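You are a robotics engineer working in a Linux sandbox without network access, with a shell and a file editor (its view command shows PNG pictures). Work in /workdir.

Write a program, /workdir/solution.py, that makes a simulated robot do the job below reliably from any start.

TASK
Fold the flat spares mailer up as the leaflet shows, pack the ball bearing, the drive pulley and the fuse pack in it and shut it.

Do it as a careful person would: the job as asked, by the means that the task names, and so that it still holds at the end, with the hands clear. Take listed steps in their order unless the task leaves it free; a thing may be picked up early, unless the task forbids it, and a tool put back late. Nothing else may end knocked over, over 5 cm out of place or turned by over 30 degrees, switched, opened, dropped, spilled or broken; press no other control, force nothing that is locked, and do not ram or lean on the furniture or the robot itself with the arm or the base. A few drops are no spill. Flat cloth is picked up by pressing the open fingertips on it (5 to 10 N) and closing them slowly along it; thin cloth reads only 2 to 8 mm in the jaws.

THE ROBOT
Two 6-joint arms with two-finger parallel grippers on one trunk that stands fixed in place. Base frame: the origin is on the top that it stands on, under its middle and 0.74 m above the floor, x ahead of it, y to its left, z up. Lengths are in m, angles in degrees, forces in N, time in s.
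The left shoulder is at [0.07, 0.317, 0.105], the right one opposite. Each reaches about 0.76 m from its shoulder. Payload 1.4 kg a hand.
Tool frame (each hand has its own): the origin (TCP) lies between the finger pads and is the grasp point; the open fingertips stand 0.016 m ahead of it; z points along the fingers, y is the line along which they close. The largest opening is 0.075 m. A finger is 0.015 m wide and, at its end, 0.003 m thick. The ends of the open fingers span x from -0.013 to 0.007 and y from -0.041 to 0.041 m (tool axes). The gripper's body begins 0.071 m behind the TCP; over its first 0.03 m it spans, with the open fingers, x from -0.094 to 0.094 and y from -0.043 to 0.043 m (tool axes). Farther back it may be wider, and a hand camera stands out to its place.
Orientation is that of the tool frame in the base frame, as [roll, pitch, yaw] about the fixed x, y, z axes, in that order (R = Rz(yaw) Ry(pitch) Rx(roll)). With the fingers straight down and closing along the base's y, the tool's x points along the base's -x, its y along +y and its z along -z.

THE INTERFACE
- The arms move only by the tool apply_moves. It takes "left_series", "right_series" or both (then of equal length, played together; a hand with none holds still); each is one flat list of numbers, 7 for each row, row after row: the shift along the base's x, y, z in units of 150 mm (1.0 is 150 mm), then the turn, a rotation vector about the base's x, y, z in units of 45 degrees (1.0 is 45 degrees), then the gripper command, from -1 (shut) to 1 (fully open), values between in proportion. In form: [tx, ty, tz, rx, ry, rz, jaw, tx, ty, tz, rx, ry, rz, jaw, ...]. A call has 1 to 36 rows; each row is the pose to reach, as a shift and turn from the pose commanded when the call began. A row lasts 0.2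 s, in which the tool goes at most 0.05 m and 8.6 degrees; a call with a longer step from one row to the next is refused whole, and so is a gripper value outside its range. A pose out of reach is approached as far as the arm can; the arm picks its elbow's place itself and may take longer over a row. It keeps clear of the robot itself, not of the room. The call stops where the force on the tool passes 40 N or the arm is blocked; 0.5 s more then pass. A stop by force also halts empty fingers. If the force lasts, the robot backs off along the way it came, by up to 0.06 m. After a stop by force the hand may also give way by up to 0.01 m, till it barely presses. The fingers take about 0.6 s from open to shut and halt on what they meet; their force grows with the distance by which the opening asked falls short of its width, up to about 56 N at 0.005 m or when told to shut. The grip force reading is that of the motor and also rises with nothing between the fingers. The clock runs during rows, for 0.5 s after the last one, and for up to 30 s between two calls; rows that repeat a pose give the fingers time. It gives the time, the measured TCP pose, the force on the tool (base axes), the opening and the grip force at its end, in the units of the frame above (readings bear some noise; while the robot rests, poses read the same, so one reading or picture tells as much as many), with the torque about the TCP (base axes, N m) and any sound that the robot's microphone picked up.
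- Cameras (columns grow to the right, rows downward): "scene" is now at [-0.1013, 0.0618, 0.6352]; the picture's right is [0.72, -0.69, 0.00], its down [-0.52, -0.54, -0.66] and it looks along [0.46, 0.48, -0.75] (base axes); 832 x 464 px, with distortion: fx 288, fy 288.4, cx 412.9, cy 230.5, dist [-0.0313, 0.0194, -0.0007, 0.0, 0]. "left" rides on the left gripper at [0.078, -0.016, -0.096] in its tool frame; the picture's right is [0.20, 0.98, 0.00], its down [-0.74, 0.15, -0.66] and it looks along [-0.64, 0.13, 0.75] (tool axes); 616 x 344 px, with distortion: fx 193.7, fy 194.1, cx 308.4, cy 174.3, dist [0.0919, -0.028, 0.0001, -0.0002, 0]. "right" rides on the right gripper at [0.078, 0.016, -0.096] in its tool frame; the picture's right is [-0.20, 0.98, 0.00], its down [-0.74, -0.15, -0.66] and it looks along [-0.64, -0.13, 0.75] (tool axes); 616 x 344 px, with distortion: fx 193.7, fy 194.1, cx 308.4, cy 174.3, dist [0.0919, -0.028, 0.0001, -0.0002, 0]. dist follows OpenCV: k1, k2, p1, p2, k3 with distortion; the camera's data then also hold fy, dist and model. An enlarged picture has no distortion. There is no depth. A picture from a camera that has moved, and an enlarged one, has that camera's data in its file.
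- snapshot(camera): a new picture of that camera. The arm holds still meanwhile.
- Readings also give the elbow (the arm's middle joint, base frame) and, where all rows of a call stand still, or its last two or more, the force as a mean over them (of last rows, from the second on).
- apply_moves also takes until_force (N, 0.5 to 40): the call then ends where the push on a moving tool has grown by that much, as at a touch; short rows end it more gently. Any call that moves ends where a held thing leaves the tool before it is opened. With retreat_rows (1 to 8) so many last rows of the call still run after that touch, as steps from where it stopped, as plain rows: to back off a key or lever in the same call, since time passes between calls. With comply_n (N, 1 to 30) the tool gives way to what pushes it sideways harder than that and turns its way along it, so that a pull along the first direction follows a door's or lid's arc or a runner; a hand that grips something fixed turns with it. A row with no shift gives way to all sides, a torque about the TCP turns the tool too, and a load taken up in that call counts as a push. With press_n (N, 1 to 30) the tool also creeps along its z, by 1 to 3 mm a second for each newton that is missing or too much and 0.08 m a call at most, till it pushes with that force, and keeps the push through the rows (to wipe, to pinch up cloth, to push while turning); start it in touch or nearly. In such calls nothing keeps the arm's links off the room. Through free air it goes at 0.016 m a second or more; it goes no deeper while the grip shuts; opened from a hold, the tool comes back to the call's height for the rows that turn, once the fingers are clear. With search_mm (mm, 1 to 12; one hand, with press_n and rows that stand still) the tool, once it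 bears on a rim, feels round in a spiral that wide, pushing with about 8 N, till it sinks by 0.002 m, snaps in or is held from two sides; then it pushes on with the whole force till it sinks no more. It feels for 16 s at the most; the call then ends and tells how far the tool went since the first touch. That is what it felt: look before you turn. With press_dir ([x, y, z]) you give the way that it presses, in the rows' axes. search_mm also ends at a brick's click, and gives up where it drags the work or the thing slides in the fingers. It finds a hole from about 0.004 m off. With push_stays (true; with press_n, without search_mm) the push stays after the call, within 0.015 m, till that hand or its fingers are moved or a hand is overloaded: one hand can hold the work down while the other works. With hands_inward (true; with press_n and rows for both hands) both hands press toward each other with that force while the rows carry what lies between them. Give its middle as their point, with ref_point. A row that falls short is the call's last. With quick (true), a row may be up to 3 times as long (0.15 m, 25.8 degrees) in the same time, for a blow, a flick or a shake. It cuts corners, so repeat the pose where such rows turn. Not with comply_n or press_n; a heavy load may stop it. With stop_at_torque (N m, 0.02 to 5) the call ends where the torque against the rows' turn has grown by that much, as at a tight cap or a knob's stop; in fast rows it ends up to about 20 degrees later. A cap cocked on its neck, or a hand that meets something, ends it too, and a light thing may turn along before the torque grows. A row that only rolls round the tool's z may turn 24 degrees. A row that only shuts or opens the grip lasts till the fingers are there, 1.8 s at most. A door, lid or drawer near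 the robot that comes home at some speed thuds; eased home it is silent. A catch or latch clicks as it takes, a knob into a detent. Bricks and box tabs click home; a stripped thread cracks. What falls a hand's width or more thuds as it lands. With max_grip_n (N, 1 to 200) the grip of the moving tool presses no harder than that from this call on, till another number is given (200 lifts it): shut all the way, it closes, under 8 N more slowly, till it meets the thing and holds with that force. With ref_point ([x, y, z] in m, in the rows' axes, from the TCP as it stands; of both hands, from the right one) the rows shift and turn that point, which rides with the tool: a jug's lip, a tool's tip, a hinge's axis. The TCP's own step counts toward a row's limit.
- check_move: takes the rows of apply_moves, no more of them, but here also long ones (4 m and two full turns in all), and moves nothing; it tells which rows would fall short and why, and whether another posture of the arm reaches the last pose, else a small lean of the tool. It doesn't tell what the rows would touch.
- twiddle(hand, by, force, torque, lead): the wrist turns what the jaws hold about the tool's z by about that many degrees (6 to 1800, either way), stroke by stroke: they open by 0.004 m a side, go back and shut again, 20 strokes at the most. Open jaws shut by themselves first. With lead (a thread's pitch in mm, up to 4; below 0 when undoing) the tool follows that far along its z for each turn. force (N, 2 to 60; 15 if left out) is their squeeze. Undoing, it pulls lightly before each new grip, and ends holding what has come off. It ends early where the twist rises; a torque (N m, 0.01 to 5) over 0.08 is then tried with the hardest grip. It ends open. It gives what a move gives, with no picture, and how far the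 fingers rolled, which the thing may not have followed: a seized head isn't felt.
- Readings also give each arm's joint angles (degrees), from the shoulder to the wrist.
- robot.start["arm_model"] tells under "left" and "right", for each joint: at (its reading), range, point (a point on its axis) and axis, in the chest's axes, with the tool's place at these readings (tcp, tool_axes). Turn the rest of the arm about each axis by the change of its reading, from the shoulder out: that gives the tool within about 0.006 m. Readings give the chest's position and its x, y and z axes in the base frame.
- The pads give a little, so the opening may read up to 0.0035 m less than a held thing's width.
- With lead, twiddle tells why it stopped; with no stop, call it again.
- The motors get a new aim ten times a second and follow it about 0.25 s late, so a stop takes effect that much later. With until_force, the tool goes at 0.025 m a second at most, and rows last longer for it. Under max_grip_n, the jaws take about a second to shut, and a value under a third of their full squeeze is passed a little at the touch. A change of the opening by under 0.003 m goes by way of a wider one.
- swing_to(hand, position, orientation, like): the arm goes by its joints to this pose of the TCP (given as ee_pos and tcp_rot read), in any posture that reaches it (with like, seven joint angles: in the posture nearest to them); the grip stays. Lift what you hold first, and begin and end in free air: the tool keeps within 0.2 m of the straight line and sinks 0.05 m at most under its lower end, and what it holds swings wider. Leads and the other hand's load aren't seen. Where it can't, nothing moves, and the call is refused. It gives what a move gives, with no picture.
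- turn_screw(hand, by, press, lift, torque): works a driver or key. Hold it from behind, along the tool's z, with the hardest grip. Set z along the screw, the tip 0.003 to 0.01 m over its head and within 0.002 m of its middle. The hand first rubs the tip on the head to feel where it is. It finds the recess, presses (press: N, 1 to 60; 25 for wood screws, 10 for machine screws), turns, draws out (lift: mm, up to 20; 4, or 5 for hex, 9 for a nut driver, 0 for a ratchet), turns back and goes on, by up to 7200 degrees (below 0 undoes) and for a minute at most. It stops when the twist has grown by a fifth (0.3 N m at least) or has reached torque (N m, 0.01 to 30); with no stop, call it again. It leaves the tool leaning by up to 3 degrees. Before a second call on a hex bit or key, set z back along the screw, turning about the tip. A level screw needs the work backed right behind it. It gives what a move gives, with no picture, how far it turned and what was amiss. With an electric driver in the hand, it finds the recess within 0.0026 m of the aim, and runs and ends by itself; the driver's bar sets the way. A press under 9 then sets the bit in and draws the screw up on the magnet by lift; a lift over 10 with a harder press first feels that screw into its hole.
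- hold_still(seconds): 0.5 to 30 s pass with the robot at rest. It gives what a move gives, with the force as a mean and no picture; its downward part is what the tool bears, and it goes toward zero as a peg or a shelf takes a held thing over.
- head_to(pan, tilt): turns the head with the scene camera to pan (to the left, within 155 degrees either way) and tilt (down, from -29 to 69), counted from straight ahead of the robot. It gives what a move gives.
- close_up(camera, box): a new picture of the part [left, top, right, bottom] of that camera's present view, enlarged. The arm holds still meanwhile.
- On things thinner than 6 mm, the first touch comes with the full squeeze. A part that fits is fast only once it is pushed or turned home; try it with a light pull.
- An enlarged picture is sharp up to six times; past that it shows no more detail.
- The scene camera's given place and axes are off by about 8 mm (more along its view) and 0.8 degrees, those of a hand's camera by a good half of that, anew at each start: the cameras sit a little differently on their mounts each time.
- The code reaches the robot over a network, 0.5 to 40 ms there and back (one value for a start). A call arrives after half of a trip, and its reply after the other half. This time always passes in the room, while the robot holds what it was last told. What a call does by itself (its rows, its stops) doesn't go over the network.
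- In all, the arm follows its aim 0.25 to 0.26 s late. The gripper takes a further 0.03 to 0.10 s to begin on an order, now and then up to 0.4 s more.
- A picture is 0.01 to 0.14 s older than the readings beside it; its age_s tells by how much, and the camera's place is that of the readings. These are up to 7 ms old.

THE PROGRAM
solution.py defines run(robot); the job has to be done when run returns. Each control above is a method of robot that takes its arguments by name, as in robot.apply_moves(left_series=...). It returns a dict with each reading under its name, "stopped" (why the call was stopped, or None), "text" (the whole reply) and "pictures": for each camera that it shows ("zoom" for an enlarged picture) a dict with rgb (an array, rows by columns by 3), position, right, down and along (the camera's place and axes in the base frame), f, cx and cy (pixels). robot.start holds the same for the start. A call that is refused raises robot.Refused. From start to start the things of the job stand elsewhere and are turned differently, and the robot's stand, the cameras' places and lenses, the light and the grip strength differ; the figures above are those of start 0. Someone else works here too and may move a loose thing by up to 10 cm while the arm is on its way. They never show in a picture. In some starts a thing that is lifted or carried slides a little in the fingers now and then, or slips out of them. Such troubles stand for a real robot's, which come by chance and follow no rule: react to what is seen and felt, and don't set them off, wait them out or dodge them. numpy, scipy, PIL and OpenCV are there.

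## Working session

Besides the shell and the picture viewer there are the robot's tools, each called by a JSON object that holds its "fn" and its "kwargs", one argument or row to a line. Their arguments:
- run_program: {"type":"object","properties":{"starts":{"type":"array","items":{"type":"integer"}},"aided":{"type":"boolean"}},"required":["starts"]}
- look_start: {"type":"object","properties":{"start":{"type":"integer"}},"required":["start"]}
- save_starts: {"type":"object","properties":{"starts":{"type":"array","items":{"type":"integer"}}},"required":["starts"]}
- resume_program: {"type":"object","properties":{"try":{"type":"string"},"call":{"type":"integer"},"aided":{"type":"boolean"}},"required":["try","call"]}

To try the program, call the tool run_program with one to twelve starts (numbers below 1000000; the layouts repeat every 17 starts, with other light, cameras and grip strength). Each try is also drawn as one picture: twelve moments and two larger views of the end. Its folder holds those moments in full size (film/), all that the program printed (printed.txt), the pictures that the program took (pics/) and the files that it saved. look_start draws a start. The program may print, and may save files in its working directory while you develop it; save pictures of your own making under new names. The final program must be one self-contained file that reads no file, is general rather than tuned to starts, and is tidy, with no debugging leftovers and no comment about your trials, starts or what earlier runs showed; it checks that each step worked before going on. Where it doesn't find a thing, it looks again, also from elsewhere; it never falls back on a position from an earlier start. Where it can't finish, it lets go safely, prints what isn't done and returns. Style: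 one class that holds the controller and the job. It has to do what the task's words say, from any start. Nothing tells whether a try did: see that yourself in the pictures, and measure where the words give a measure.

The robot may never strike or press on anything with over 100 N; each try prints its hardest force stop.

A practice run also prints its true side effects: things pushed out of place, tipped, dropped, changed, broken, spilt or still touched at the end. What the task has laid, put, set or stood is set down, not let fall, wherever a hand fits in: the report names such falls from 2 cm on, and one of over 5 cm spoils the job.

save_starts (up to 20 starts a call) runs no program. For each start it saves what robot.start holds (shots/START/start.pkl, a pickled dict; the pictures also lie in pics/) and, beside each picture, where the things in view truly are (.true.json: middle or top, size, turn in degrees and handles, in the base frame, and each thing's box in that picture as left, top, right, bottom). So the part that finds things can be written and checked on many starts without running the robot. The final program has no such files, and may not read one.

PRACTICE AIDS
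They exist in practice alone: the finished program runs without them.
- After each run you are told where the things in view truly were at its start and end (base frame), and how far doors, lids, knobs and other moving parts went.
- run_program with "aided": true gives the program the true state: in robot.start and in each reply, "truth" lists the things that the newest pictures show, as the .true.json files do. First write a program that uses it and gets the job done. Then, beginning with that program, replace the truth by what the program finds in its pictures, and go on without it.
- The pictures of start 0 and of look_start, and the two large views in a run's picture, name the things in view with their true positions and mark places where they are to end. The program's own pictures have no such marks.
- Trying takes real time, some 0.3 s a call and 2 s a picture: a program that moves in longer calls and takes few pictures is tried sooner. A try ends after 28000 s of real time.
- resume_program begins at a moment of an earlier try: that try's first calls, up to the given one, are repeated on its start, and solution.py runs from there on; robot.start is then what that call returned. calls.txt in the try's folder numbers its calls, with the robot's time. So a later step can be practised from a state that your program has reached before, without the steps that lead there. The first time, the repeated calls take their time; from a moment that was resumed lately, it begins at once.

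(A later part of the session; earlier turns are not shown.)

```bash
cd /workdir; sed -n 1,112p src/b_ctrl.py; cat src/c_blank.py
```

```text
class MailerJob:
    """The robot's controller and the job."""

    def __init__(self, robot):
        self.robot = robot
        self.reading = robot.start
        self.errors = {hand: np.zeros(len(ERROR_SPREAD)) for hand in HANDS}
        self.sightings = {hand: [] for hand in HANDS}
        self.fingertips = {hand: [] for hand in HANDS}
        self.lag = {hand: JOINT_LAG.copy() for hand in HANDS}
        self.trim = {hand: np.zeros((2, 6)) for hand in HANDS}
        self.jaw = {hand: OPEN for hand in HANDS}
        self.point = {hand: np.zeros(3) for hand in HANDS}
        self.command, self.aim, self.way, self.force, self.mount = {}, {}, {}, {}, {}
        self.adopt_reading()
        self.head_error = np.zeros(6)
        self.overview = None
        self.carrying = None
        self.clicks = 0
        self.place = self.tight_side = None
        self.parts = {}
        self.grips_tried = []
        self.bare = self.inland = self.clear = None
        self.angles = dict.fromkeys(CREASES, 0.0)

    # ------------------------------------------------------------ arms

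    def call(self, control, **arguments):
        reply = getattr(self.robot, control)(**arguments)
        if 'left_ee_pos' in reply:
            self.reading = reply
        self.clicks += sum(line.count('click') for line in reply['text'].splitlines() if 'heard' in line)
        return reply

    def read_pose(self, hand):
        """Fingertip pose as the motors tell it."""
        axes = Rotation.from_euler('xyz', self.reading[hand + '_tcp_rot'], degrees=True).as_matrix()
        return frame(1e3 * vec(*self.reading[hand + '_ee_pos']) + axes @ TCP_TO_TIP, axes)

    def joints(self, hand):
        return inverse(hand, self.read_pose(hand))

    def opening(self, hand):
        return 1e3 * self.reading[hand + '_opening']

    def play(self, hand):
        return np.tanh(5 * (self.command[hand] - self.joints(hand)))

    def adopt_reading(self):
        """Takes the arms' present posture as their command, as the robot does at a stop."""
        for hand in HANDS:
            self.command[hand] = self.aim[hand] = self.joints(hand)
            self.way[hand], self.force[hand] = np.zeros(6), np.zeros(3)
        self.adrift = set(HANDS)

    def tip(self, hand):
        """Where the hand's working point is."""
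        q = self.joints(hand) - LINK_FLEX * self.bend(hand)
        return apply(arm_pose(hand, q, self.errors[hand], self.play(hand)), self.point[hand])

    def bend(self, hand):
        return deflection(hand, self.aim[hand], self.force[hand], self.point[hand])

    def target(self, hand):
        """Pose that the hand's working point is meant to have."""
        return arm_pose(hand, self.aim[hand], self.errors[hand]) @ frame(self.point[hand])

    def solve(self, hand, position, axes, point=(0, 0, 0)):
        """Joint readings at which a point of the tool truly has this pose."""
        errors = self.errors[hand]
        q = inverse(hand, np.linalg.inv(base_shift(hand, errors)) @ frame(position - axes @ point, axes))
        return q - errors[:6] - sag(hand, q - errors[:6])

    def room(self, hand, legs):
        """How near to a joint's end these legs take the arm."""
        return min(joint_margin(self.solve(hand, leg['to'], leg['axes'], leg.get('point', (0, 0, 0)))) for leg in legs)

    def leg(self, hand, to=None, axes=None, jaw=None, force=None, point=None, speed=60, swing=False, rows=1):
        """One leg of a path: the rows it needs, and its joints, jaw and force at a share of the way.

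        `point` is the tool point that goes to `to` and pushes with `force`; it stays in use afterwards.
        A swing goes by the joints, without dipping, and eases in and out; other legs are straight.
        """
        if point is not None:
            self.point[hand] = vec(*point)
        start, q0, jaw0, force0 = self.target(hand), self.aim[hand], self.jaw[hand], self.force[hand]
        to = start[:3, 3] if to is None else to
        axes = start[:3, :3] if axes is None else axes
        jaw = jaw0 if jaw is None else jaw
        force = force0 if force is None else vec(*force)
        shift, turn = to - start[:3, 3], rotvec(axes @ start[:3, :3].T)
        q1 = self.solve(hand, to, axes, self.point[hand])
        if joint_margin(q1) < min(-5, joint_margin(q0)) or q1[2] < 10:
            raise Failed(f'the {hand} hand cannot reach {np.round(to)}')
        need = [rows, abs(jaw - jaw0) / 25, norm((force - force0) * (1, 1, 0.4)) / 2.5]
        if swing:
            need += [1 + norm(shift) / 30, 1 + norm(turn) / 5.3, 1 + abs(q1 - q0).max() / 6]
        else:
            need += [norm(shift) / (0.2 * speed), norm(turn) / 6]

        def at(share):
            if swing:
                eased = share ** 2 * (3 - 2 * share)
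                pose = arm_pose(hand, q0 + (q1 - q0) * eased, self.errors[hand]) @ frame(self.point[hand])
                dip = max(0, start[2, 3] + eased * shift[2] - pose[2, 3])
                for rise in np.linspace(dip, 0, 9):
                    q = self.solve(hand, pose[:3, 3] + (0, 0, rise), pose[:3, :3], self.point[hand])
                    if joint_margin(q) > 0:
                        break
            else:
                q = self.solve(hand, start[:3, 3] + share * shift, rot(*share * turn) @ start[:3, :3],
                               self.point[hand])
    # ------------------------------------------------------------ the flat blank

    def at(self, x, y, z):
        """A point of the box frame in the base frame."""
        return apply(flat_frame(self.place), (x, y, z))

    def in_box(self, point):
        return apply(np.linalg.inv(flat_frame(self.place)), point)

    def toward(self, x, y, z):
        return rot(z=self.place[2]) @ vec(x, y, z)

    def hold(self, hand, turn=0.0, lean=0.0, toward=90.0, tilt=0.0):
        """Tool axes against the box: headings count from the lid's side round to the other hand's.

        `tilt` then swings the fingers toward the lid.
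        """
        side = SIDE[hand]
        return rot(z=self.place[2]) @ rot(x=tilt) @ rot(z=90) @ pointing(side * turn, lean, side * toward)

    def arms_offset(self):
        """How far the place where the head sees the hands at work lies from where their motors tell."""
        spot = vec(*WORK_SPOT[:2], 20)
        return np.mean([spot - forward(hand, self.solve(hand, spot, pointing(0, 20, 90 * SIDE[hand])))[:3, 3]
                        for hand in HANDS], 0) * (1, 1, 0)

    def spot(self, step):
        """Where the mailer is to lie for a step."""
        if self.tight_side == 'left':
            x, y, yaw = TIGHT_SPOTS[' '.join(OTHER.get(word, word) for word in step.split())]
            return self.arms_offset() + (x, -y, -180 - yaw)
        return self.arms_offset() + (TIGHT_SPOTS[step] if self.tight_side else WORK_SPOT)

    def drag_blank(self):
        """Slides and turns the blank under the fingertips to the work spot."""
        goal = self.spot('blank')
        for tries in range(20):
            if not self.locate_blank():
                raise Failed('the blank is not to be seen')
            middle = apply(flat_frame(self.place), BLANK_MIDDLE)
            shift = apply(flat_frame(goal), BLANK_MIDDLE) - middle
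            turn = wrap(goal[2] - self.place[2])
            self.say('drag', shift, turn)  # DEV
            if max(norm(shift) / 3, abs(turn)) < (2 if self.tight_side and tries < 6 else 4):
                return
            turn /= np.ceil(abs(turn) / 72 + 1e-6)
            for share in (1, 0.5, 0) if norm(shift) < 90 else (0,):
                tracks = self.drag_tracks(middle, shift, share * turn)
                if len(tracks) == 2:
                    break
            self.attempt(self.drag_along, tracks)
        raise Failed('the blank would not come to the work spot')

    def drag_tracks(self, middle, shift, turn):
        """For each hand that can follow it, the track of a spot on its side of the blank."""
        on_card = distance_from(~footprint(apply(flat_frame(self.place), OUTLINE)))

        def tracks_round(centre, span):
            tracks = {}
            for hand in HANDS:
                spot = centre + rot(z=-turn / 2) @ vec(0, -span * SIDE[hand], 0)
                track = [middle + share * shift + rot(z=share * turn) @ (spot - middle)
                         for share in np.linspace(0, 1, 7)]
                axes = pointing(20 * SIDE[hand], 15, 75 * SIDE[hand])
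                reach = norm((track - ARM_BASE[hand])[:, :2])
                if hand == self.tight_side and np.max(track, 0)[0] > WORK_SPOT[0] - 15:
                    continue
                if (on_map(on_card, spot) > 14 and on_map(self.inland, track) > 20 and 140 < reach.min()
                        and reach.max() < 480 and self.room(hand, [dict(to=p, axes=axes) for p in track]) > 8):
                    tracks[hand] = track, axes
            return tracks

        grips = sorted(((self.at(x, y, CARD), span, abs(x)) for x in (-40, 0, 40) for y in range(-55, 200, 15)
                        for span in (100, 80)), key=lambda grip: abs(grip[0][0] - 270) - 3 * grip[1] + grip[2])
        tracks = max((tracks_round(*grip[:2]) for grip in grips), key=len)
        if not tracks and not turn:
            raise Failed('the blank is out of reach')
        return tracks

    def drag_along(self, tracks):
        expected = self.place
        for height in (55, 110):
            self.move(**{hand: dict(to=track[0] + (0, 0, height), axes=axes, swing=True)
                         for hand, (track, axes) in tracks.items()})
            if all([self.sight_blank(hand) for hand in tracks]):
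                break
            if self.locate_blank() and norm(wrap(self.place - expected)) > 15:
                raise Failed('the blank has moved')
        paths = {}
        for hand, (track, _) in tracks.items():
            pulls = [2.8 * unit(b - a) + (0, 0, -5) for a, b in zip(track, track[1:])]
            paths[hand] = [dict(to=track[0] + (0, 0, 12), jaw=0, swing=True), dict(to=track[0], speed=25),
                           dict(force=(0, 0, -5), rows=2), dict(force=pulls[0])]
            paths[hand] += [dict(to=p, force=pull) for p, pull in zip(track[1:], pulls)] + [dict(rows=2)]
        self.move(**paths)
        for _ in range(3):
            behind = {hand: (track[-1] - self.tip(hand)) * (1, 1, 0) for hand, (track, _) in tracks.items()}
            if max(map(norm, behind.values())) < 4:
                break
            self.move(**{hand: dict(to=self.target(hand)[:3, 3] + gap.clip(-15, 15)) for hand, gap in behind.items()})
        self.move(**{hand: dict(to=self.tip(hand), force=(0, 0, -3)) for hand in tracks})

    def calibrate(self):
        """Learns both arms' errors by looking at the blank from poses like those of the work."""
        self.sightings = {hand: [] for hand in HANDS}
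        for number, (x, y, z, *hold) in enumerate(CALIBRATION_POSES):
            self.move(**{hand: dict(to=self.at(SIDE[hand] * x, y, z), axes=self.hold(hand, *hold), jaw=0, swing=True)
                         for hand in HANDS})
            self.settle(*HANDS, within=9)
            for hand in HANDS:
                if not number:
                    self.sight_fingers(hand)
                self.sight_blank(hand, limit=15)
        if min([self.fit_arm(hand, limit=15) for hand in HANDS]) < 5:
            raise Failed('the hand cameras do not make out the blank')
        self.rest()
```

```bash
cd /workdir; cat src/d_fold.py
```

```text
    # ------------------------------------------------------------ folding

    def panel(self, name, angle=None):
        """Takes a panel's points from the flat blank to the base frame, with its own crease at this angle."""
        return flat_frame(self.place) @ folding(name, self.angles if angle is None else {**self.angles, name: angle})

    def wait(self, seconds):
        self.call('hold_still', seconds=seconds)

    def hold_down(self, hand, x, y, force=22, hold=(10, 22), z=CARD, point=(0, 0, 0)):
        """Presses the mailer onto the bench at a point on the hand's own side."""
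        spot = self.at(SIDE[hand] * x, y, z)
        self.go(hand, *self.lift(hand, 70),
                dict(to=vec(*spot[:2], 70), axes=self.hold(hand, *hold), jaw=0, point=point, swing=True),
                dict(to=spot + (0, 0, 12)), dict(to=spot, speed=25), dict(force=(0, 0, -min(force, 22))))
        if force > 22:
            # The reading bears the joints' friction too, and has to stay well under the robot's force stop.
            self.go(hand, force=(0, 0, -np.clip(22 + 32 - norm(vec(*self.reading[hand + '_force'])), 22, force)))

    def hold_wall(self, hand, y=-15, force=10):
        """Holds the mailer down by a finger laid across the top of a side, clear of the other hand's work."""
        self.hold_down(hand, 92, y, force, hold=(0, 70), z=50, point=(0, -6 * SIDE[hand], -14))

    def pry_side(self, hand):
        """Lifts a side by the friction on its cut edge till it keeps a gap to the bench."""
        side, name = SIDE[hand], hand + ' side'
        self.hold_down(OTHER[hand], 78, 0, 21)
        self.go(hand, to=self.at(side * 147, 0, 14), axes=self.hold(hand, 0, 5), point=(0, -39 * side, 0),
                jaw=OPEN, swing=True)
        self.settle(hand)
        self.go(hand, dict(to=self.at(side * 144, 0, -0.5), speed=20), dict(rows=2))
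        self.move(**{hand: dict(to=self.at(side * 141, 0, 0), force=self.toward(-14 * side, 0, -2)),
                     OTHER[hand]: dict(force=self.toward(9 * side, 0, -21))})
        self.say('in', h=HANDS)  # DEV
        for lift in (-0.5, 1, 2):
            if side * self.in_box(self.tip(hand))[0] > 142.7:
                self.go(hand, force=self.toward(-14 * side, 0, lift), rows=2)
                self.say('unstick', h=hand)  # DEV
        path = []
        for angle in range(0, 29, 4):
            pose = self.panel(name, angle)
            path.append(dict(to=apply(pose, (side * 141, 0, 0.5)), axes=self.hold(hand, 0, 5 - angle / 4),
                             force=pose[:3, :3] @ (-14 * side, 0, min(5, 0.4 * angle)), speed=20))
        self.go(hand, *path)
        self.say('pried', h=hand)  # DEV
        self.wait(6)
        self.say('held', h=hand)  # DEV
        self.move(**{hand: [dict(force=(0, 0, 0)), dict(to=self.at(side * 152, 0, 22))],
                     OTHER[hand]: dict(force=self.toward(2 * side, 0, -21))})
        self.go(OTHER[hand], *self.lift(OTHER[hand], 25))

    def raise_side(self, hand):
        side, name = SIDE[hand], hand + ' side'
        self.hold_down(OTHER[hand], 35, 0, 22)
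        self.say('rests')  # DEV
        self.go(hand, to=self.at(side * 152, 0, 12), axes=self.hold(hand, 0, 58), jaw=0, point=(0, 0, 0), swing=True)
        self.settle(hand)
        self.go(hand, dict(to=self.at(side * 146, 0, 1), speed=20), dict(to=self.at(side * 125, 0, 1), speed=20))
        self.say('under', h=hand)  # DEV
        if side * self.in_box(self.tip(hand))[0] > 135:
            raise Failed(f'the finger did not get under the {name}')

        def push(angle, force):
            pose = self.panel(name, angle)
            return dict(to=apply(pose, (side * (125 + angle / 30), 0, -0.4)), force=pose[:3, 2] * force)

        self.go(hand, *[push(angle, 5 if angle < 60 else 3.5) for angle in range(15, 136, 10)])
        self.WATCH = (name, hand + ' back ear')  # DEV
        self.ease(hand, push(142, 9), push(149, 11), dict(push(149, 11.5), rows=3), push(149, 9.8))
        self.wait(9)
        self.say('over', h=hand)  # DEV
        self.angles.update({name: 88.0, hand + ' front ear': -22.0, hand + ' back ear': -22.0})
        self.go(hand, push(140, 4), *[push(angle, 0) for angle in range(125, 60, -20)])

    def grip_pose(self, name, angle, spot, along, thumb):
        """Leg to a grip on a panel: the tips at `spot`, the fingers along one way, their straight edges another."""
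        pose = self.panel(name, angle)
        along = unit(vec(*along))
        across = unit(np.cross(along, thumb))
        return dict(to=apply(pose, spot), axes=pose[:3, :3] @ np.array([np.cross(across, along), across, along]).T)

    def pinch_fold(self, hand, name, x, y, slants, first, most, last):
        """Pinches an ear or a wing at x, y from its outer edge, bends it too far, and lets go where it stays.

        Of the fingers' slants toward the base's middle, it takes the first that leaves the joints room.
        """
        def grip(angle, slant, out=0):
            along = unit(vec(-np.sign(x), -np.sign(y) * slant, 0))
            return self.grip_pose(name, angle, vec(x, y, CARD / 2) - out * along, along, (0, -np.sign(y), 0))

        slant = max(slants, key=lambda slant: min(7, self.room(
            hand, [grip(first, slant, 38), grip(first, slant), grip(most, slant), grip(last, slant, 38)])))
        outside, astride = (dict(grip(first, slant), to=grip(min(first, self.angles[name] + 25), slant, out)['to'])
                            for out in (38, 0))
        self.go(hand, **outside, jaw=66, point=(0, 0, 0), swing=True)
        self.go(hand, astride, dict(grip(first, slant), jaw=0, rows=7), dict(rows=2))
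        self.say('pinched', slant, h=hand)  # DEV
        if self.opening(hand) < 1:
            raise Failed(f'the fingers missed the {name}')
        self.go(hand, *[grip(angle, slant) for angle in np.linspace(first, most, 13)[1:]])
        self.wait(9)
        self.say('over', h=hand)  # DEV
        self.angles[name] = min(last, 0.59 * most)
        self.go(hand, *[grip(angle, slant) for angle in np.linspace(most, last, 7)[1:]],
                dict(jaw=26, rows=3), grip(last, slant, 38))

    def side_grip(self, hand, angle, y, depth):
        """Leg that sets the fingers astride the hand's own side, this far below its top."""
        side = SIDE[hand]
        return self.grip_pose(hand + ' side', angle, (side * (139.7 - depth), y, CARD / 2), (-side, 0, 0), (0, -1, 0))

    def fold_ear(self, hand, end):
        """Folds an ear in while the other hand holds its own side, leant out of the way."""
        name, other, way = f'{hand} {end} ear', OTHER[hand], 1 if end == 'back' else -1

        def holder(angle, depth=18):
            return self.side_grip(other, angle, -30 * way, depth)

        self.go(other, dict(holder(85, -20), jaw=50, point=(0, 0, 0), swing=True), holder(85), dict(jaw=0, rows=4),
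                holder(66))
        self.angles[hand + ' side'] = 83.0
        self.pinch_fold(hand, name, SIDE[hand] * 123, 100 * way, (0, 0.05, 0.1, 0.15, 0.2),
                        max(4, self.angles[name] + 20), 157, 93 + way)
        self.rest(hand)
        self.go(other, holder(91), dict(jaw=25, rows=3), holder(91, -20))

    def straighten_side(self, hand):
        angle = self.angles[hand + ' side']
        self.go(hand, dict(self.side_grip(hand, angle, 0, -20), jaw=50, point=(0, 0, 0), swing=True),
                self.side_grip(hand, angle, 0, 18), dict(jaw=0, rows=4), self.side_grip(hand, 94, 0, 18), dict(rows=15),
                dict(jaw=25, rows=3), self.side_grip(hand, 92, 0, -20))

    def front_pose(self, wall, roll):
        """Takes the inner wall's points to the base frame, for the front wall's angle and the roll over it."""
        return flat_frame(self.place) @ folding('inner', dict(front=wall, top=roll / 2, inner=roll / 2))

    def slip_under(self, hand, x, y, turn, lean, toward):
        """Lays a finger under a flat panel at x, y while the other hand lifts that end of the mailer."""
        side, other = SIDE[hand], OTHER[hand]

        def grip(depth):
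            return self.side_grip(other, 90, 10 * np.sign(y), depth)

        raised = dict(to=grip(24)['to'] + (0, 0, 34), axes=rot(*self.toward(7 * np.sign(y), 0, 0)) @ grip(24)['axes'])
        self.move(**{other: dict(**grip(-25), jaw=50, point=(0, 0, 0), swing=True),
                     hand: dict(to=self.at(side * (x + 44), y, 40), axes=self.hold(hand, turn, lean - 8 * (y < 0), toward),
                                jaw=OPEN, point=(0, -39 * side * np.sign(y), 0), swing=True)})
        self.move(**{other: [grip(24), dict(jaw=0, rows=5), raised], hand: dict(to=self.at(side * (x + 44), y, 15))})
        self.say('lifted', h=HANDS)  # DEV
        self.go(hand, dict(to=self.at(side * x, y, 15), axes=self.hold(hand, turn, lean, toward), speed=40),
                dict(to=self.at(side * x, y, 7), speed=20))
        self.go(other, {**grip(24), 'speed': 30}, dict(jaw=25, rows=3), grip(-25))
        self.say('down', h=HANDS)  # DEV

    def raise_front(self, hand, most=100):
        """Raises the front wall on one finger, then pinches the inner wall and breaks its crease."""
        side = SIDE[hand]
        self.hold_down(OTHER[hand], 40, 18, 20, hold=(90, 35, 90, -12))

        def push(wall):
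            pose = self.front_pose(wall, 12)
            return dict(to=apply(pose, (side * 64, -144, min(-1, wall / 4 - 15))), force=3 * pose[:3, 2],
                        axes=self.hold(hand, 165 - wall * 5 / 6, 52 - wall / 6))

        def grip(wall, roll, force=0, depth=26):
            self.angles.update(front=wall, top=min(12, roll / 2))
            leg = self.grip_pose('inner', roll - self.angles['top'], (side * 60, depth - 168.4, CARD / 2),
                                 (-0.7 * side, 1, 0), (side, 0, 0))
            return dict(leg, force=-force * self.panel('front')[:3, 2])

        self.go(hand, *[push(wall) for wall in range(20, 81, 10)],
                dict(grip(85, 0), point=(0, 0, 0), jaw=10), dict(jaw=0, rows=4))
        self.say('pinched', h=hand)  # DEV
        self.go(hand, *[grip(85 - roll / 2, roll, min(5, roll / 10)) for roll in np.linspace(0, most, 6)[1:]])
        self.wait(5)
        self.say('over', h=hand)  # DEV
        way_out = grip(40, 75, 2), grip(45, 52), dict(jaw=25, rows=3), grip(45, 52, depth=-15)
        self.angles.update(front=43, top=1, inner=53)
        self.go(hand, *way_out)
        self.say('free', h=hand)  # DEV

    def roll_front(self, hand):
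        """Sweeps the inner wall over the ears with the far finger and squeezes its tabs home."""
        def fingers(near, far, z, push=0, press=0):
            return dict(to=self.at(SIDE[hand] * 50, (near + far) / 2, z), jaw=far - near, speed=40,
                        axes=self.hold(hand, 90, 30), force=self.toward(0, push, -press))

        # The more the inner wall is bent already, the less it lifts the front wall.
        lag = np.interp(self.angles['top'] + self.angles['inner'], (62, 76, 95, 130, 170), (0, 13, 20, 20, 0))
        self.hold_down(OTHER[hand], 40, 18, 20, hold=(90, 35, 90, -12))
        self.go(hand, *self.lift(hand, 105), dict(fingers(-134, -130, 105), swing=True), fingers(-134, -130, 68))
        self.ease(hand, fingers(-102 - lag, -98 - lag, 80 - lag, 2), fingers(-80 - lag, -64 - lag, 78 - lag, 2, 2),
                  fingers(-82 - lag, -44 - lag, 70 - 0.7 * lag, 2, 5), fingers(-87 - lag, -37 - lag, 57 - 0.4 * lag, 1, 7),
                  fingers(-79, -38, 43, -1, 9), fingers(-75, -38, 28, -2, 8), fingers(-72, -40, 14, 0, 4))
        if self.tip(hand)[2] > 26:
            raise Failed('the inner wall does not go down')
        self.ease(hand, fingers(-71, -49, 12), fingers(-66, -66, 12), dict(rows=5))
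        self.say('squeezed', h=hand)  # DEV
        if self.opening(hand) > 30:
            raise Failed('the inner wall has jammed between the fingers')
        self.angles.update(front=90, top=85, inner=95)
        self.hold_down(OTHER[hand], 45, -63, 28, hold=(0, 15), z=54)
        for jaw in (12, 0, 14, 0, 13, 0, 16):
            self.ease(hand, dict(jaw=jaw, rows=5))
            if self.clicks > 1:
                break
        self.go(OTHER[hand], *self.lift(OTHER[hand], 80))
        self.go(hand, jaw=30, rows=3)

    def raise_back(self, hand):
        """Raises the back wall and the lid on a finger under the flap, then pinches the flap and folds it."""
        side = SIDE[hand]
        self.hold_down(OTHER[hand], 25, 0, 20, hold=(90, 35, 90, 9))

        def carry(wall):
            self.angles.update(back=wall, lid=6)
            pose = self.panel('flap')
            return dict(to=apply(pose, (side * 55, 270, min(-1, (wall - 84) / 6))), force=1.5 * pose[:3, 2],
                        axes=self.hold(hand, 1.17 * wall - 15, 56 + wall / 9, 75 + 0.17 * wall))

        def grip(wall, flap, out=0):
            self.angles.update(back=wall, lid=3, flap=flap)
            return self.grip_pose('flap', flap, (side * (55 + out), 270, CARD / 2), (-3.5 * side, -1, 0), (0, -1, 0))

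        self.ease(hand, *[carry(wall) for wall in np.linspace(12, 86, 7)])
        self.go(hand, dict(grip(88, 0), point=(0, 0, 0), jaw=10, speed=40), dict(jaw=0, rows=4))
        self.say('pinched', h=hand)  # DEV
        self.wait(6)
        self.ease(hand, *[dict(grip(np.interp(flap, (10, 50, 127), (72, 52, 38)), flap), force=(0, 0, 0))
                          for flap in np.linspace(10, 127, 9)])
        self.wait(8)
        self.go(hand, grip(41, 110), grip(44, 92), grip(46, 76), dict(jaw=25, rows=3), grip(46, 76, 45))
        self.angles['lid'] = 0.0

    def fold_wing(self, hand, wing):
        if hand == wing:
            self.pinch_fold(hand, wing + ' wing', SIDE[wing] * 108, 185, (-0.05, -0.1, 0, -0.15, -0.2), 22, 119, 70)
        else:
            over = dict(to=self.at(SIDE[hand] * 90, 60, 150), axes=self.hold(hand, 0, 35, 0), swing=True)
            self.go(hand, over)
            self.pinch_fold(hand, wing + ' wing', SIDE[wing] * 104, 157, (-0.17, -0.1, -0.25, -0.05), 96, 156, 97)
            self.go(hand, over)

    def shut_lid(self, hand):
        """Swings the lid over on the far finger, tucks the flap in with the near one and lowers both."""
        side, other, wall, lid = SIDE[hand], OTHER[hand], self.angles['back'], self.angles['lid']

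        def push(wall, lid, force, y=207, jaw=OPEN):
            self.angles.update(back=wall, lid=lid)
            pose = self.panel('lid')
            x, gap, drag, lean = (np.interp(wall + lid, (35, 90, 120, 140), values) for values in (
                (62, 58, 52, 48), (-15, -1, -2, -3), (0, 0, -0.2, -0.3), (58, 62, 50, 35)))
            axes, point = self.hold(hand, min(90, wall + lid), lean), (0, -39 * side, 0)
            if not jaw:
                gap, drag, axes, point = -5, 0.4, self.hold(hand, 45, 55), (0, 0, 0)
            return dict(to=apply(pose, (side * x, y, gap)), axes=axes, jaw=jaw, point=point,
                        force=force * pose[:3, :3] @ (0, drag, 1))

        def tuck(lid, flap, force, reach=27, spare=0):
            self.angles.update(back=90, lid=lid, flap=flap)
            far = apply(folding('lid', self.angles), (side * 48, 208, -3))
            near = apply(folding('flap', self.angles), (side * 48, 245.2 + reach, 0))
            jaw = min(OPEN, norm(far - near) + spare)
            return dict(to=self.at(*(far + unit(near - far) * jaw / 2)), jaw=jaw, point=(0, 0, 0), speed=30, rows=2,
                        axes=self.hold(hand, 90, 35, 90, heading((far - near)[1:])), force=force * self.panel('lid')[:3, 2])

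        shares = np.linspace(0, 1, 5)
        if lid < 38:
            behind, *path = [push(wall - 3 + share * (93 - wall), lid + 6 * share, 2.3 * share) for share in shares]
            path += [push(90, angle, 2.5) for angle in (20, 30, 40, 50) if angle > lid + 6]
        else:
            # A lid that is bent already is pushed near its crease, or its wings would jam on the ears.
            behind, *path = [push(wall - 8 + share * (98 - wall), lid, 4 * share, 136, 0) for share in shares]
            path += [push(90, 59, force, y, 0) for y, force in ((160, 3), (185, 2.5), (207, 2.2))]
            path += [dict(path[-1], jaw=OPEN, point=(0, -39 * side, 0), speed=25)]
        self.hold_wall(other, -48, 17)
        self.go(other, force=self.toward(-2.5 * side, 0, -17))
        self.go(hand, dict(behind, to=behind['to'] + self.toward(55 * side, 0, 15), swing=True), behind)
        self.ease(hand, *path, tuck(59, 74, 2.5, spare=25))
        wings_went_in = self.tip(hand)[2] < 106
        if wings_went_in:
            self.ease(hand, tuck(60, 78, 2.5), tuck(61, 94, 2.5), tuck(62, 108, 2.5))
            self.go(other, dict(force=(0, 0, 0)), dict(to=self.at(-125 * side, -45, 54)))
            self.ease(hand, tuck(67, 109, 2.5), tuck(71, 109, 2.5), tuck(75, 107, 2.5, 23), tuck(78, 102, 3, 15),
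                      tuck(81, 96, 3.5, 4, 2), tuck(85, 92, 4, -6, 3), tuck(91, 90, 4, -11, 3))
            self.wait(8)
            self.say('low', h=hand)  # DEV
            self.ease(hand, dict(to=self.target(hand)[:3, 3] + (0, 0, 24), force=(0, 0, 0), speed=10))
        self.go(hand, dict(jaw=OPEN), *self.lift(hand, 175))

    def press_lid(self, hand):
        """Presses the lid level with the front wall, a fingertip on each."""
        self.go(hand, dict(to=self.at(0, -54, 95), axes=self.hold(hand, 90, 20, 90, -3), jaw=21, point=(0, 0, 0), swing=True),
                dict(to=self.at(0, -54, 66)))
        self.settle(hand, within=1.5)
        self.ease(hand, dict(to=self.at(0, -54, 52), speed=15), dict(force=(0, 0, -6)))
        self.wait(8)
        self.say('pressed', h=hand)  # DEV
        if self.tip(hand)[2] > 58:
            raise Failed('the lid does not go down level')
        self.go(hand, dict(to=self.at(0, -54, 64), force=(0, 0, 0), speed=10))
        self.go(hand, *self.lift(hand, 110))
```

```bash
cd /workdir; cat src/f_job.py; cat dev/hook.py; cat dev/sum.sh
```

```text
    # ------------------------------------------------------------ the job

    def observe(self, *options):
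        """Finds the mailer anew. Each option bounds some creases; the one best borne out gives their angles."""
        options = options or ({},)
        extremes = [{**self.angles, **{name: bounds[end] for name, bounds in ranges.items()}}
                    for ranges in options for end in (0, 1)]
        points = np.vstack([apply(flat_frame(self.place) @ folding(name, angles), EDGES[name][0])
                            for name in PANELS for angles in extremes])
        for slide, margin in ((32, vec(12, 0, 0)), (112, vec(100, 100, 0))):
            view = self.look_at(np.vstack([points - margin, points + margin]))
            fits = [(*fit_mailer(view, self.place, self.angles, ranges, slide), ranges) for ranges in options]
            [self.compare(*fit) for fit in fits]  # DEV
            evidence, borne, place, angles, ranges = max(fits, key=lambda fit: fit[0])
            if borne > 0.88 and evidence > 70:
                break
        if borne < 0.7 or evidence < 20:
            raise Failed('the mailer is not to be made out')
        self.place = place
        self.angles.update({name: angles[name] for name in ranges})
        return ranges

    def slide_tray(self, hands, goal):
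        """Pinches a standing side and slides the mailer to a place by it."""
        def grip(hand, depth):
            return self.side_grip(hand, 88, -10, depth)

        hand = max(hands, key=lambda hand: self.room(hand, [grip(hand, -25)]))
        self.go(hand, dict(grip(hand, -25), jaw=36, point=(0, 0, 0), swing=True), grip(hand, 20), dict(jaw=0, rows=5))
        self.place = goal
        self.go(hand, dict(grip(hand, 20), speed=40), dict(rows=2), dict(jaw=25, rows=3), grip(hand, -25))

    def recentre(self, step):
        """Brings the mailer to its spot for a step, unless it lies near enough."""
        goal, standing = self.spot(step), [hand for hand in HANDS if self.angles[hand + ' side'] > 60]
        for _ in range(2):
            if norm((goal - self.place) / ((8, 10, 3) if self.tight_side else (16, 28, 8))) < 1:
                return
            self.say('recentre', goal - self.place)  # DEV
            if not standing:
                return self.drag_blank()
            self.attempt(self.slide_tray, standing, goal)
            self.observe()

    def attempt(self, step, *arguments):
        """Runs a step and takes the hands away. Tells whether it ran through."""
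        try:
            step(*arguments)
            self.rest()
            return True
        except (Failed, self.robot.Refused) as trouble:
            print(f'A step was cut short: {trouble}')
            self.say('TROUBLE', step.__name__, str(trouble)[:160])  # DEV
            self.let_go()
            return False

    def insist(self, spot, step, least, ranges):
        """Repeats a step till it has bent the creases and the picture shows them folded as far as `least` asks."""
        def folded():
            return all(self.angles[name] >= angle for name, angle in least.items())

        if folded(): return  # DEV
        for tries in range(4):
            if tries: self.again(list(least))  # DEV
            self.recentre(spot)
            self.attempt(step)
            bent = folded()
            self.observe(ranges)
            if bent and folded():
                return
        raise Failed(f'the {" or the ".join(least)} does not stay folded')

    def clear_spot(self):
        """Sees what room there is for the work, and parks the parts that lie there or on the blank's way."""
        in_the_way = MAP_GRID[(self.clear < 0) & (self.inland > 50) & (norm(MAP_GRID - WORK_SPOT[:2] - (100, 0)) < 210)]
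        if len(in_the_way) > 350:
            self.tight_side = 'left' if in_the_way[:, 1].mean() > 0 else 'right'
        goal = self.spot('blank')
        first, last = (apply(flat_frame(place), BLANK_MIDDLE) for place in (self.place, goal))
        turn = wrap(goal[2] - self.place[2])
        poses = [frame(first + min(1, share) * (last - first), rot(z=self.place[2] + max(0, share - 1) * turn))
                 for share in np.linspace(0, 2, 41)]
        from_work = distance_from(footprint(*[apply(pose, OUTLINE - BLANK_MIDDLE) for pose in poses],
                                            *[apply(flat_frame(self.spot(step)), OUTLINE) for step in TIGHT_SPOTS],
                                            apply(flat_frame(goal), ELBOW_ROOM)))
        self.say('spot', goal, len(in_the_way));self.drawmap('map.png', from_work == 0)  # DEV
        for name in sorted(self.parts, key=lambda name: norm((self.parts[name] - goal)[:2]), reverse=True):
            for _ in range(4):
                if name not in self.parts:
                    self.seek_part(name)
                if (on_map(from_work, self.parts[name]) > 34
                        or self.attempt(lambda: self.park(name, *self.pick_up(name), from_work))):
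                    break

    def lay_out(self):
        self.clear_spot()
        self.say('cleared')  # DEV
        self.drag_blank()
        self.say('dragged')  # DEV
        self.calibrate()
        self.drag_blank()
        if self.T: self.tie()  # DEV

    def fold_sides(self):
        def step():
            if self.angles[hand + ' side'] < (20 if hand in tried else 5):
                self.pry_side(hand)
            tried.add(hand)
            self.raise_side(hand)

        tried = set()
        for hand in HANDS:
            self.attempt(self.pry_side, hand)
        self.observe({hand + ' side': (0, 15) for hand in HANDS})
        for hand in HANDS:
            self.insist('blank', step, {hand + ' side': 80},
                        {hand + ' side': (0, 95), hand + ' front ear': (-50, 5), hand + ' back ear': (-50, 5)})

    def fold_ears(self):
        for hand in HANDS[::-1]:
            for end in ('back', 'front'):
                name = f'{hand} {end} ear'
                self.insist(name, lambda: self.fold_ear(hand, end), {name: 87}, {**STANDING_SIDES, name: (-50, 110)})

    def fold_front(self):
        def lift():
            self.slip_under(first, 64, -144, 165, 52, 90)
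            self.raise_front(first)

        first = self.tight_side or 'right'
        self.WATCH = ('front', 'top', 'inner', 'right front ear', 'right side')  # DEV
        self.insist('front', lift, dict(front=28, inner=40), dict(STANDING_SIDES, front=(0, 70), inner=(0, 75)))
        self.clicks = 0
        for tries in range(4):
            if tries: self.again('latch')  # DEV
            self.recentre('front')
            for leaning in [hand for hand in HANDS if self.angles[hand + ' side'] < 80]:
                self.say('straighten', leaning)  # DEV
                self.attempt(self.straighten_side, leaning)
                self.observe(STANDING_SIDES)
            self.attempt(self.roll_front, OTHER[first] if tries % 2 and not self.tight_side else first)
            self.observe(dict(front=(88, 90), top=(84, 86), inner=(94, 96)),
                         dict(STANDING_SIDES, front=(30, 60), top=(0, 35), inner=(40, 80)))
            if self.angles['front'] < 82:
                self.clicks = 0
            elif self.clicks > 1:
                break
        if self.angles['front'] < 82:
            raise Failed("the front wall's tabs do not take")
        self.angles.update(front=89.5, top=84, inner=95.5,
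                           **{f'{hand} {name}': 89.5 for hand in HANDS for name in ('side', 'front ear')})

    def fold_back(self):
        def step():
            self.slip_under(hand, 55, 270, -15, 56, 75)
            self.raise_back(hand)

        hand = OTHER.get(self.tight_side, 'right')
        self.WATCH = ('back', 'lid', 'flap')  # DEV
        self.insist('back', step, dict(back=25, flap=55), dict(back=(0, 60), flap=(0, 90)))

    def fold_wings(self):
        def begin():
            self.insist('wings up', lambda: self.fold_wing(wing, wing), {name: 58}, {'back': (20, 55), name: (0, 85)})

        def finish():
            if self.angles[name] < 50:
                begin()
                self.recentre('wings over')
            self.fold_wing(OTHER[wing], wing)

        wings = {wing: wing + ' wing' for wing in HANDS}
        for wing, name in wings.items():
            begin()
        for wing, name in wings.items():
            self.angles[name] = min(self.angles[name], 72)
            self.insist('wings over', finish, {name: 80}, {'back': (20, 55), name: (40, 100)})

    def packed(self, name):
        """Whether the head sees a part in the tray, clear of where the wings and the flap go."""
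        view = self.look_at(apply(flat_frame(self.place), circle(120, 20)))
        if not self.see_part(name, view, self.place, CARD, within=7):
            return False
        x, y, _ = self.in_box(self.parts[name] * (1, 1, 0))
        return abs(x) < 60 and -31 < y < 44

    def pack(self):
        for name in PARTS:
            for tries_left in range(5, -1, -1):
                if not tries_left:
                    raise Failed(f'the {name} would not go into the mailer')
                if name not in self.parts:
                    self.seek_part(name)
                self.recentre('tray')
                self.attempt(self.put_in, name)
                self.observe()
                if self.packed(name):
                    break

    def lid_is_down(self):
        down = dict(back=(85, 89), lid=(82, 95), flap=(85, 92))
        sprung = [dict(back=(34, 56), lid=(lid, lid + 12), flap=(74, 76)) for lid in range(0, 60, 12)]
        return self.observe(down, *sprung) is down

    def shut(self):
        self.WATCH = ('back', 'lid', 'flap', 'left side', 'right side')  # DEV
        hand, down = OTHER.get(self.tight_side, 'right'), False
        for tries in range(4):
            if tries: self.again('shut')  # DEV
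            if not down:
                self.recentre('tray')
                self.attempt(self.shut_lid, hand)
                if not self.lid_is_down():
                    continue
            pressed = self.attempt(self.press_lid, hand)
            down = self.lid_is_down()
            if pressed and down:
                return
        raise Failed('the lid does not stay shut')

    def work(self):
        """Does the stages in their order. If one can't be done, lets go and tells what is left."""
        stages = {'finding the things': self.survey, 'laying out the blank': self.lay_out,
                  'the sides': self.fold_sides, 'the ears': self.fold_ears, 'the front wall': self.fold_front,
                  'the back wall and the flap': self.fold_back, 'the wings': self.fold_wings,
                  'packing the parts': self.pack, 'shutting the lid': self.shut}
        for done, stage in enumerate(stages.values()):
            if done < self.FROM: continue  # DEV
            try:
                stage()
                self.say('OK', done, stage.__name__)  # DEV
            except (Failed, self.robot.Refused) as trouble:
                self.say('FAILED', str(trouble)[:150])  # DEV
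                self.let_go()
                print(f'Stopped: {trouble}. Not done: {", ".join(list(stages)[done:])}.')
                return
        print('The mailer is folded, packed and shut.')


import pickle,json,base64,zlib,time,traceback
np.set_printoptions(precision=1,suppress=True,linewidth=200)
W=dict;ONCE=True;L,R_='left','right'
class Dev(MailerJob):
    def __init__(s,robot):
        s.n=0;s.T={};super().__init__(robot)
        if STATE:
            d=pickle.loads(zlib.decompress(base64.b64decode(STATE)));d.pop('spot',0);s.__dict__.update(d)
            if s.overview: s.overview['rgb']=np.zeros((464,832,3),np.float32)
        s.tr(robot.start)
    def tr(s,r):
        for t in r.get('truth') or []: s.T[t['name'].replace('flat spares mailer ','')]=t
        N=[t['name'][19:] for t in r.get('truth') or []]
        if 'lid' in N and 'back wall' not in N and 'back wall' in s.T:
            t=s.T['lid'];d=vec(*t['centre'])-t['pivot'];s.T['back wall']['now']=float(np.degrees(np.arctan2(d[2],d@np.cross((0,0,1),t['axis'])))%360-t['now'])
    def call(s,c,**k):
        r=super().call(c,**k);s.n+=1;s.tr(r)
        if c=='apply_moves':
            for l in r['text'].split('\n'):
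                if not l.startswith(('clock','left_','right_','chest','head','left joints','right joints','stops so far')): s.out(f'  >>{s.n} '+l[:200])
        with open('log.jsonl','a') as f: f.write(json.dumps({'n':s.n,'c':c,'r':{k:v for k,v in r.items() if k not in('pictures','text','truth')},'T':s.T,**{k:{h:list(v) for h,v in getattr(s,k).items()} for k in('aim','command','way','force')}})+'\n')
        return r
    def out(s,l):
        if not QUIET: print(l)
        with open('say.txt','a') as f: f.write(l+'\n')
    def note(s,*a):
        with open('say.txt','a') as f: f.write(f'  ({s.n}) '+' '.join(' '.join(f'{x:.1f}' if isinstance(x,float) else str(x) for x in a).split())+'\n')
    def look(s,camera,box=None):
        v=super().look(camera,box)
        cv2.imwrite(f'v{s.n:03d}.png',v['rgb'][...,::-1].astype(np.uint8))
        pickle.dump({**v,'rgb':None,'camera':camera,'state':s.state()},open(f'v{s.n:03d}.pkl','wb'));return v
    def state(s):
        d={k:v for k,v in s.__dict__.items() if k!='robot'};d['reading']={k:v for k,v in s.reading.items() if k not in('pictures','text','truth','arm_model')}
        if s.overview: d['overview']={**s.overview,'rgb':None}
        return d
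    NAMES={'front':'front wall','top':'wall top','inner':'inner wall','back':'back wall','flap':'lid flap','left wing':'left lid wing','right wing':'right lid wing'}
    def tang(s): return {k:s.T[s.NAMES.get(k,k)]['now'] for k in CREASES}
    def traw(s):
        a=s.tang();P=np.array([apply(folding(k,a),(c[1],c[2],1.6)) for k,c in CREASES.items()]);Q=1e3*np.array([s.T[s.NAMES.get(k,k)]['pivot'] for k in CREASES])
        i=[0,1,2,3,4,5,6,7];m=s.T['flat spares mailer']
        return least_squares(lambda x:(apply(flat_frame(x),P[i])-Q[i])[:,:2].ravel(),[m['centre'][0]*1e3,m['centre'][1]*1e3,m['yaw']],loss='cauchy').x
    def tie(s): s.link=flat_frame(s.place)@np.linalg.inv(flat_frame(s.traw()))
    def tplace(s):
        f=s.link@flat_frame(s.traw());return vec(f[0,3],f[1,3],heading(f[:,0]))
    def true(s): s.place=s.tplace();s.angles=s.tang()
    FROM=0;PANEL='base'
    def ease(s,h,*path):
        if not s.T: return super().ease(h,*path)
        o='';name=s.PANEL
        for l in path:
            try: s.go(h,l)
            except Failed: s.say(o);raise
            p=s.box(s.tip(h));F=rot(z=-s.place[2])@s.reading[h+"_force"];a=s.tang();q=apply(np.linalg.inv(flat_frame(s.tplace())@folding(name,a)),s.tip(h))
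            o+=f'{q[0]:.0f},{q[1]:.1f},{q[2]:.1f} F{F[0]:.0f},{F[1]:.0f},{F[2]:.0f} '+'/'.join(f'{a[k]:.0f}' for k in (s.WATCH or [name]))+' ;'+str(s.n)+' '
        s.say(o)
    WATCH=()
    def again(s,w):
        s.say('AGAIN',w);print('again',s.n,w)
        if ONCE: raise Failed('once')
    def compare(s,ev,borne,place,angles,ranges):
        sh=lambda k:''.join(w[0] for w in k.split()) if ' ' in k else k
        if not s.T: return s.out(f'  obs {place} {ev:.0f} {borne:.2f} '+' '.join(f'{sh(k)}{angles[k]:.0f}' for k in ranges))
        t=s.tang();s.out(' '.join((f'  obs{s.n} {place} err{place-s.tplace()} {ev:.0f} {borne:.2f} '+' '.join(f'{sh(k)}={t[k]:.0f}{angles[k]-t[k]:+.0f}' for k in ranges)).split()))
    def observe(s,*r): o=super().observe(*r);s.keep();return o
    def where(s):
        s.out('  parts '+' '.join(f"{k[0]}{apply(np.linalg.inv(flat_frame(s.traw())),1e3*vec(*s.T[k]['centre']))}t{s.T[k]['tilt']}" for k in PARTS if k in s.T))
    def drawmap(s,name='map.png',extra=None):
        im=plan_view(s.overview,MAP_GRID,0)*.7;im[s.bare]+=(0,50,0);im[s.clear<0]+=(120,0,0);im[abs(s.inland-4)<3]=255
        if extra is not None: im[extra]+=(0,0,90)
        im=im.clip(0,255).astype(np.uint8)
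        for p in s.parts.values(): cv2.circle(im,tuple(map(int,to_map(p))),7,(255,255,0),1)
        cv2.imwrite(name,im.transpose(1,0,2)[::-1,::-1,::-1])
    def keep(s):
        with open('states.pkl','ab') as f: pickle.dump(s.state(),f)
    def track(s,h,miss,extra):
        I=lambda v:','.join(f'{x:.0f}' for x in rot(z=-s.place[2])@v)
        o=f'{s.n}: e{I(miss)} F{I(s.force[h])} '+('/'.join(f'{s.tang()[k]:.0f}' for k in s.WATCH) if s.T else '')
        s.out(o) if s.WATCH else s.note(o)
    def box(s,p): return apply(np.linalg.inv(flat_frame(s.place)),p)
    def pic(s,m=150,y0=-150,y1=150,z=60): return s.look_at([s.at(x,y,zz) for x in(-m,m) for y in(y0,y1) for zz in(0,z)])
    def say(s,*a,h=()):
        o=f'[{s.n}] '+' '.join(f'{x:.1f}' if isinstance(x,float) else str(x) for x in a)
        for k in ([h] if isinstance(h,str) else h if s.place is not None else ()): o+=f' {k[0]}:{s.box(s.tip(k))} F{np.round(rot(z=-s.place[2])@s.reading[k+"_force"]).astype(int)} o{s.opening(k):.0f}'
        m=s.T.get('flat spares mailer')
        if m: o+=f' | {m["centre"][0]*1e3:.0f},{m["centre"][1]*1e3:.0f},{m["centre"][2]*1e3:.0f},{m["yaw"]:.0f},{m["tilt"]} '+' '.join(''.join(w[0] for w in k.split())+f'={t["now"]:.0f}' for k,t in sorted(s.T.items()) if 'now' in t and abs(t['now']-getattr(s,'was',{}).get(k,0))>0.7)
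        s.was={k:(t['now'] if abs(t['now']-getattr(s,'was',{}).get(k,0))>0.7 else getattr(s,'was',{}).get(k,0)) for k,t in s.T.items() if 'now' in t}
        s.out(' '.join(o.split()).replace('[ ','[').replace(' ]',']'))
        with open('states.pkl','ab') as f: pickle.dump(s.state(),f)
def run(robot):
    s=Dev(robot)
    try: main(s)
    except Failed as e: s.say('FAILED',str(e)[:150],h=HANDS if s.place is not None else ());print('FAILED',s.n,str(e)[:100])
    s.say('end t=',s.reading['clock'])
# sum.sh run [pattern]
for d in /workdir/runs/$1*; do echo "== $(basename $d)"; grep -E "TROUBLE|AGAIN|FAILED|leant|end t|recentre|thud${2:+|$2}" $d/say.txt | sed 's/np.float[36][24]//g;s/array//g;s/ | [-0-9].*//' | cut -c1-${W:-170} | uniq | head -${N:-14}; done
```

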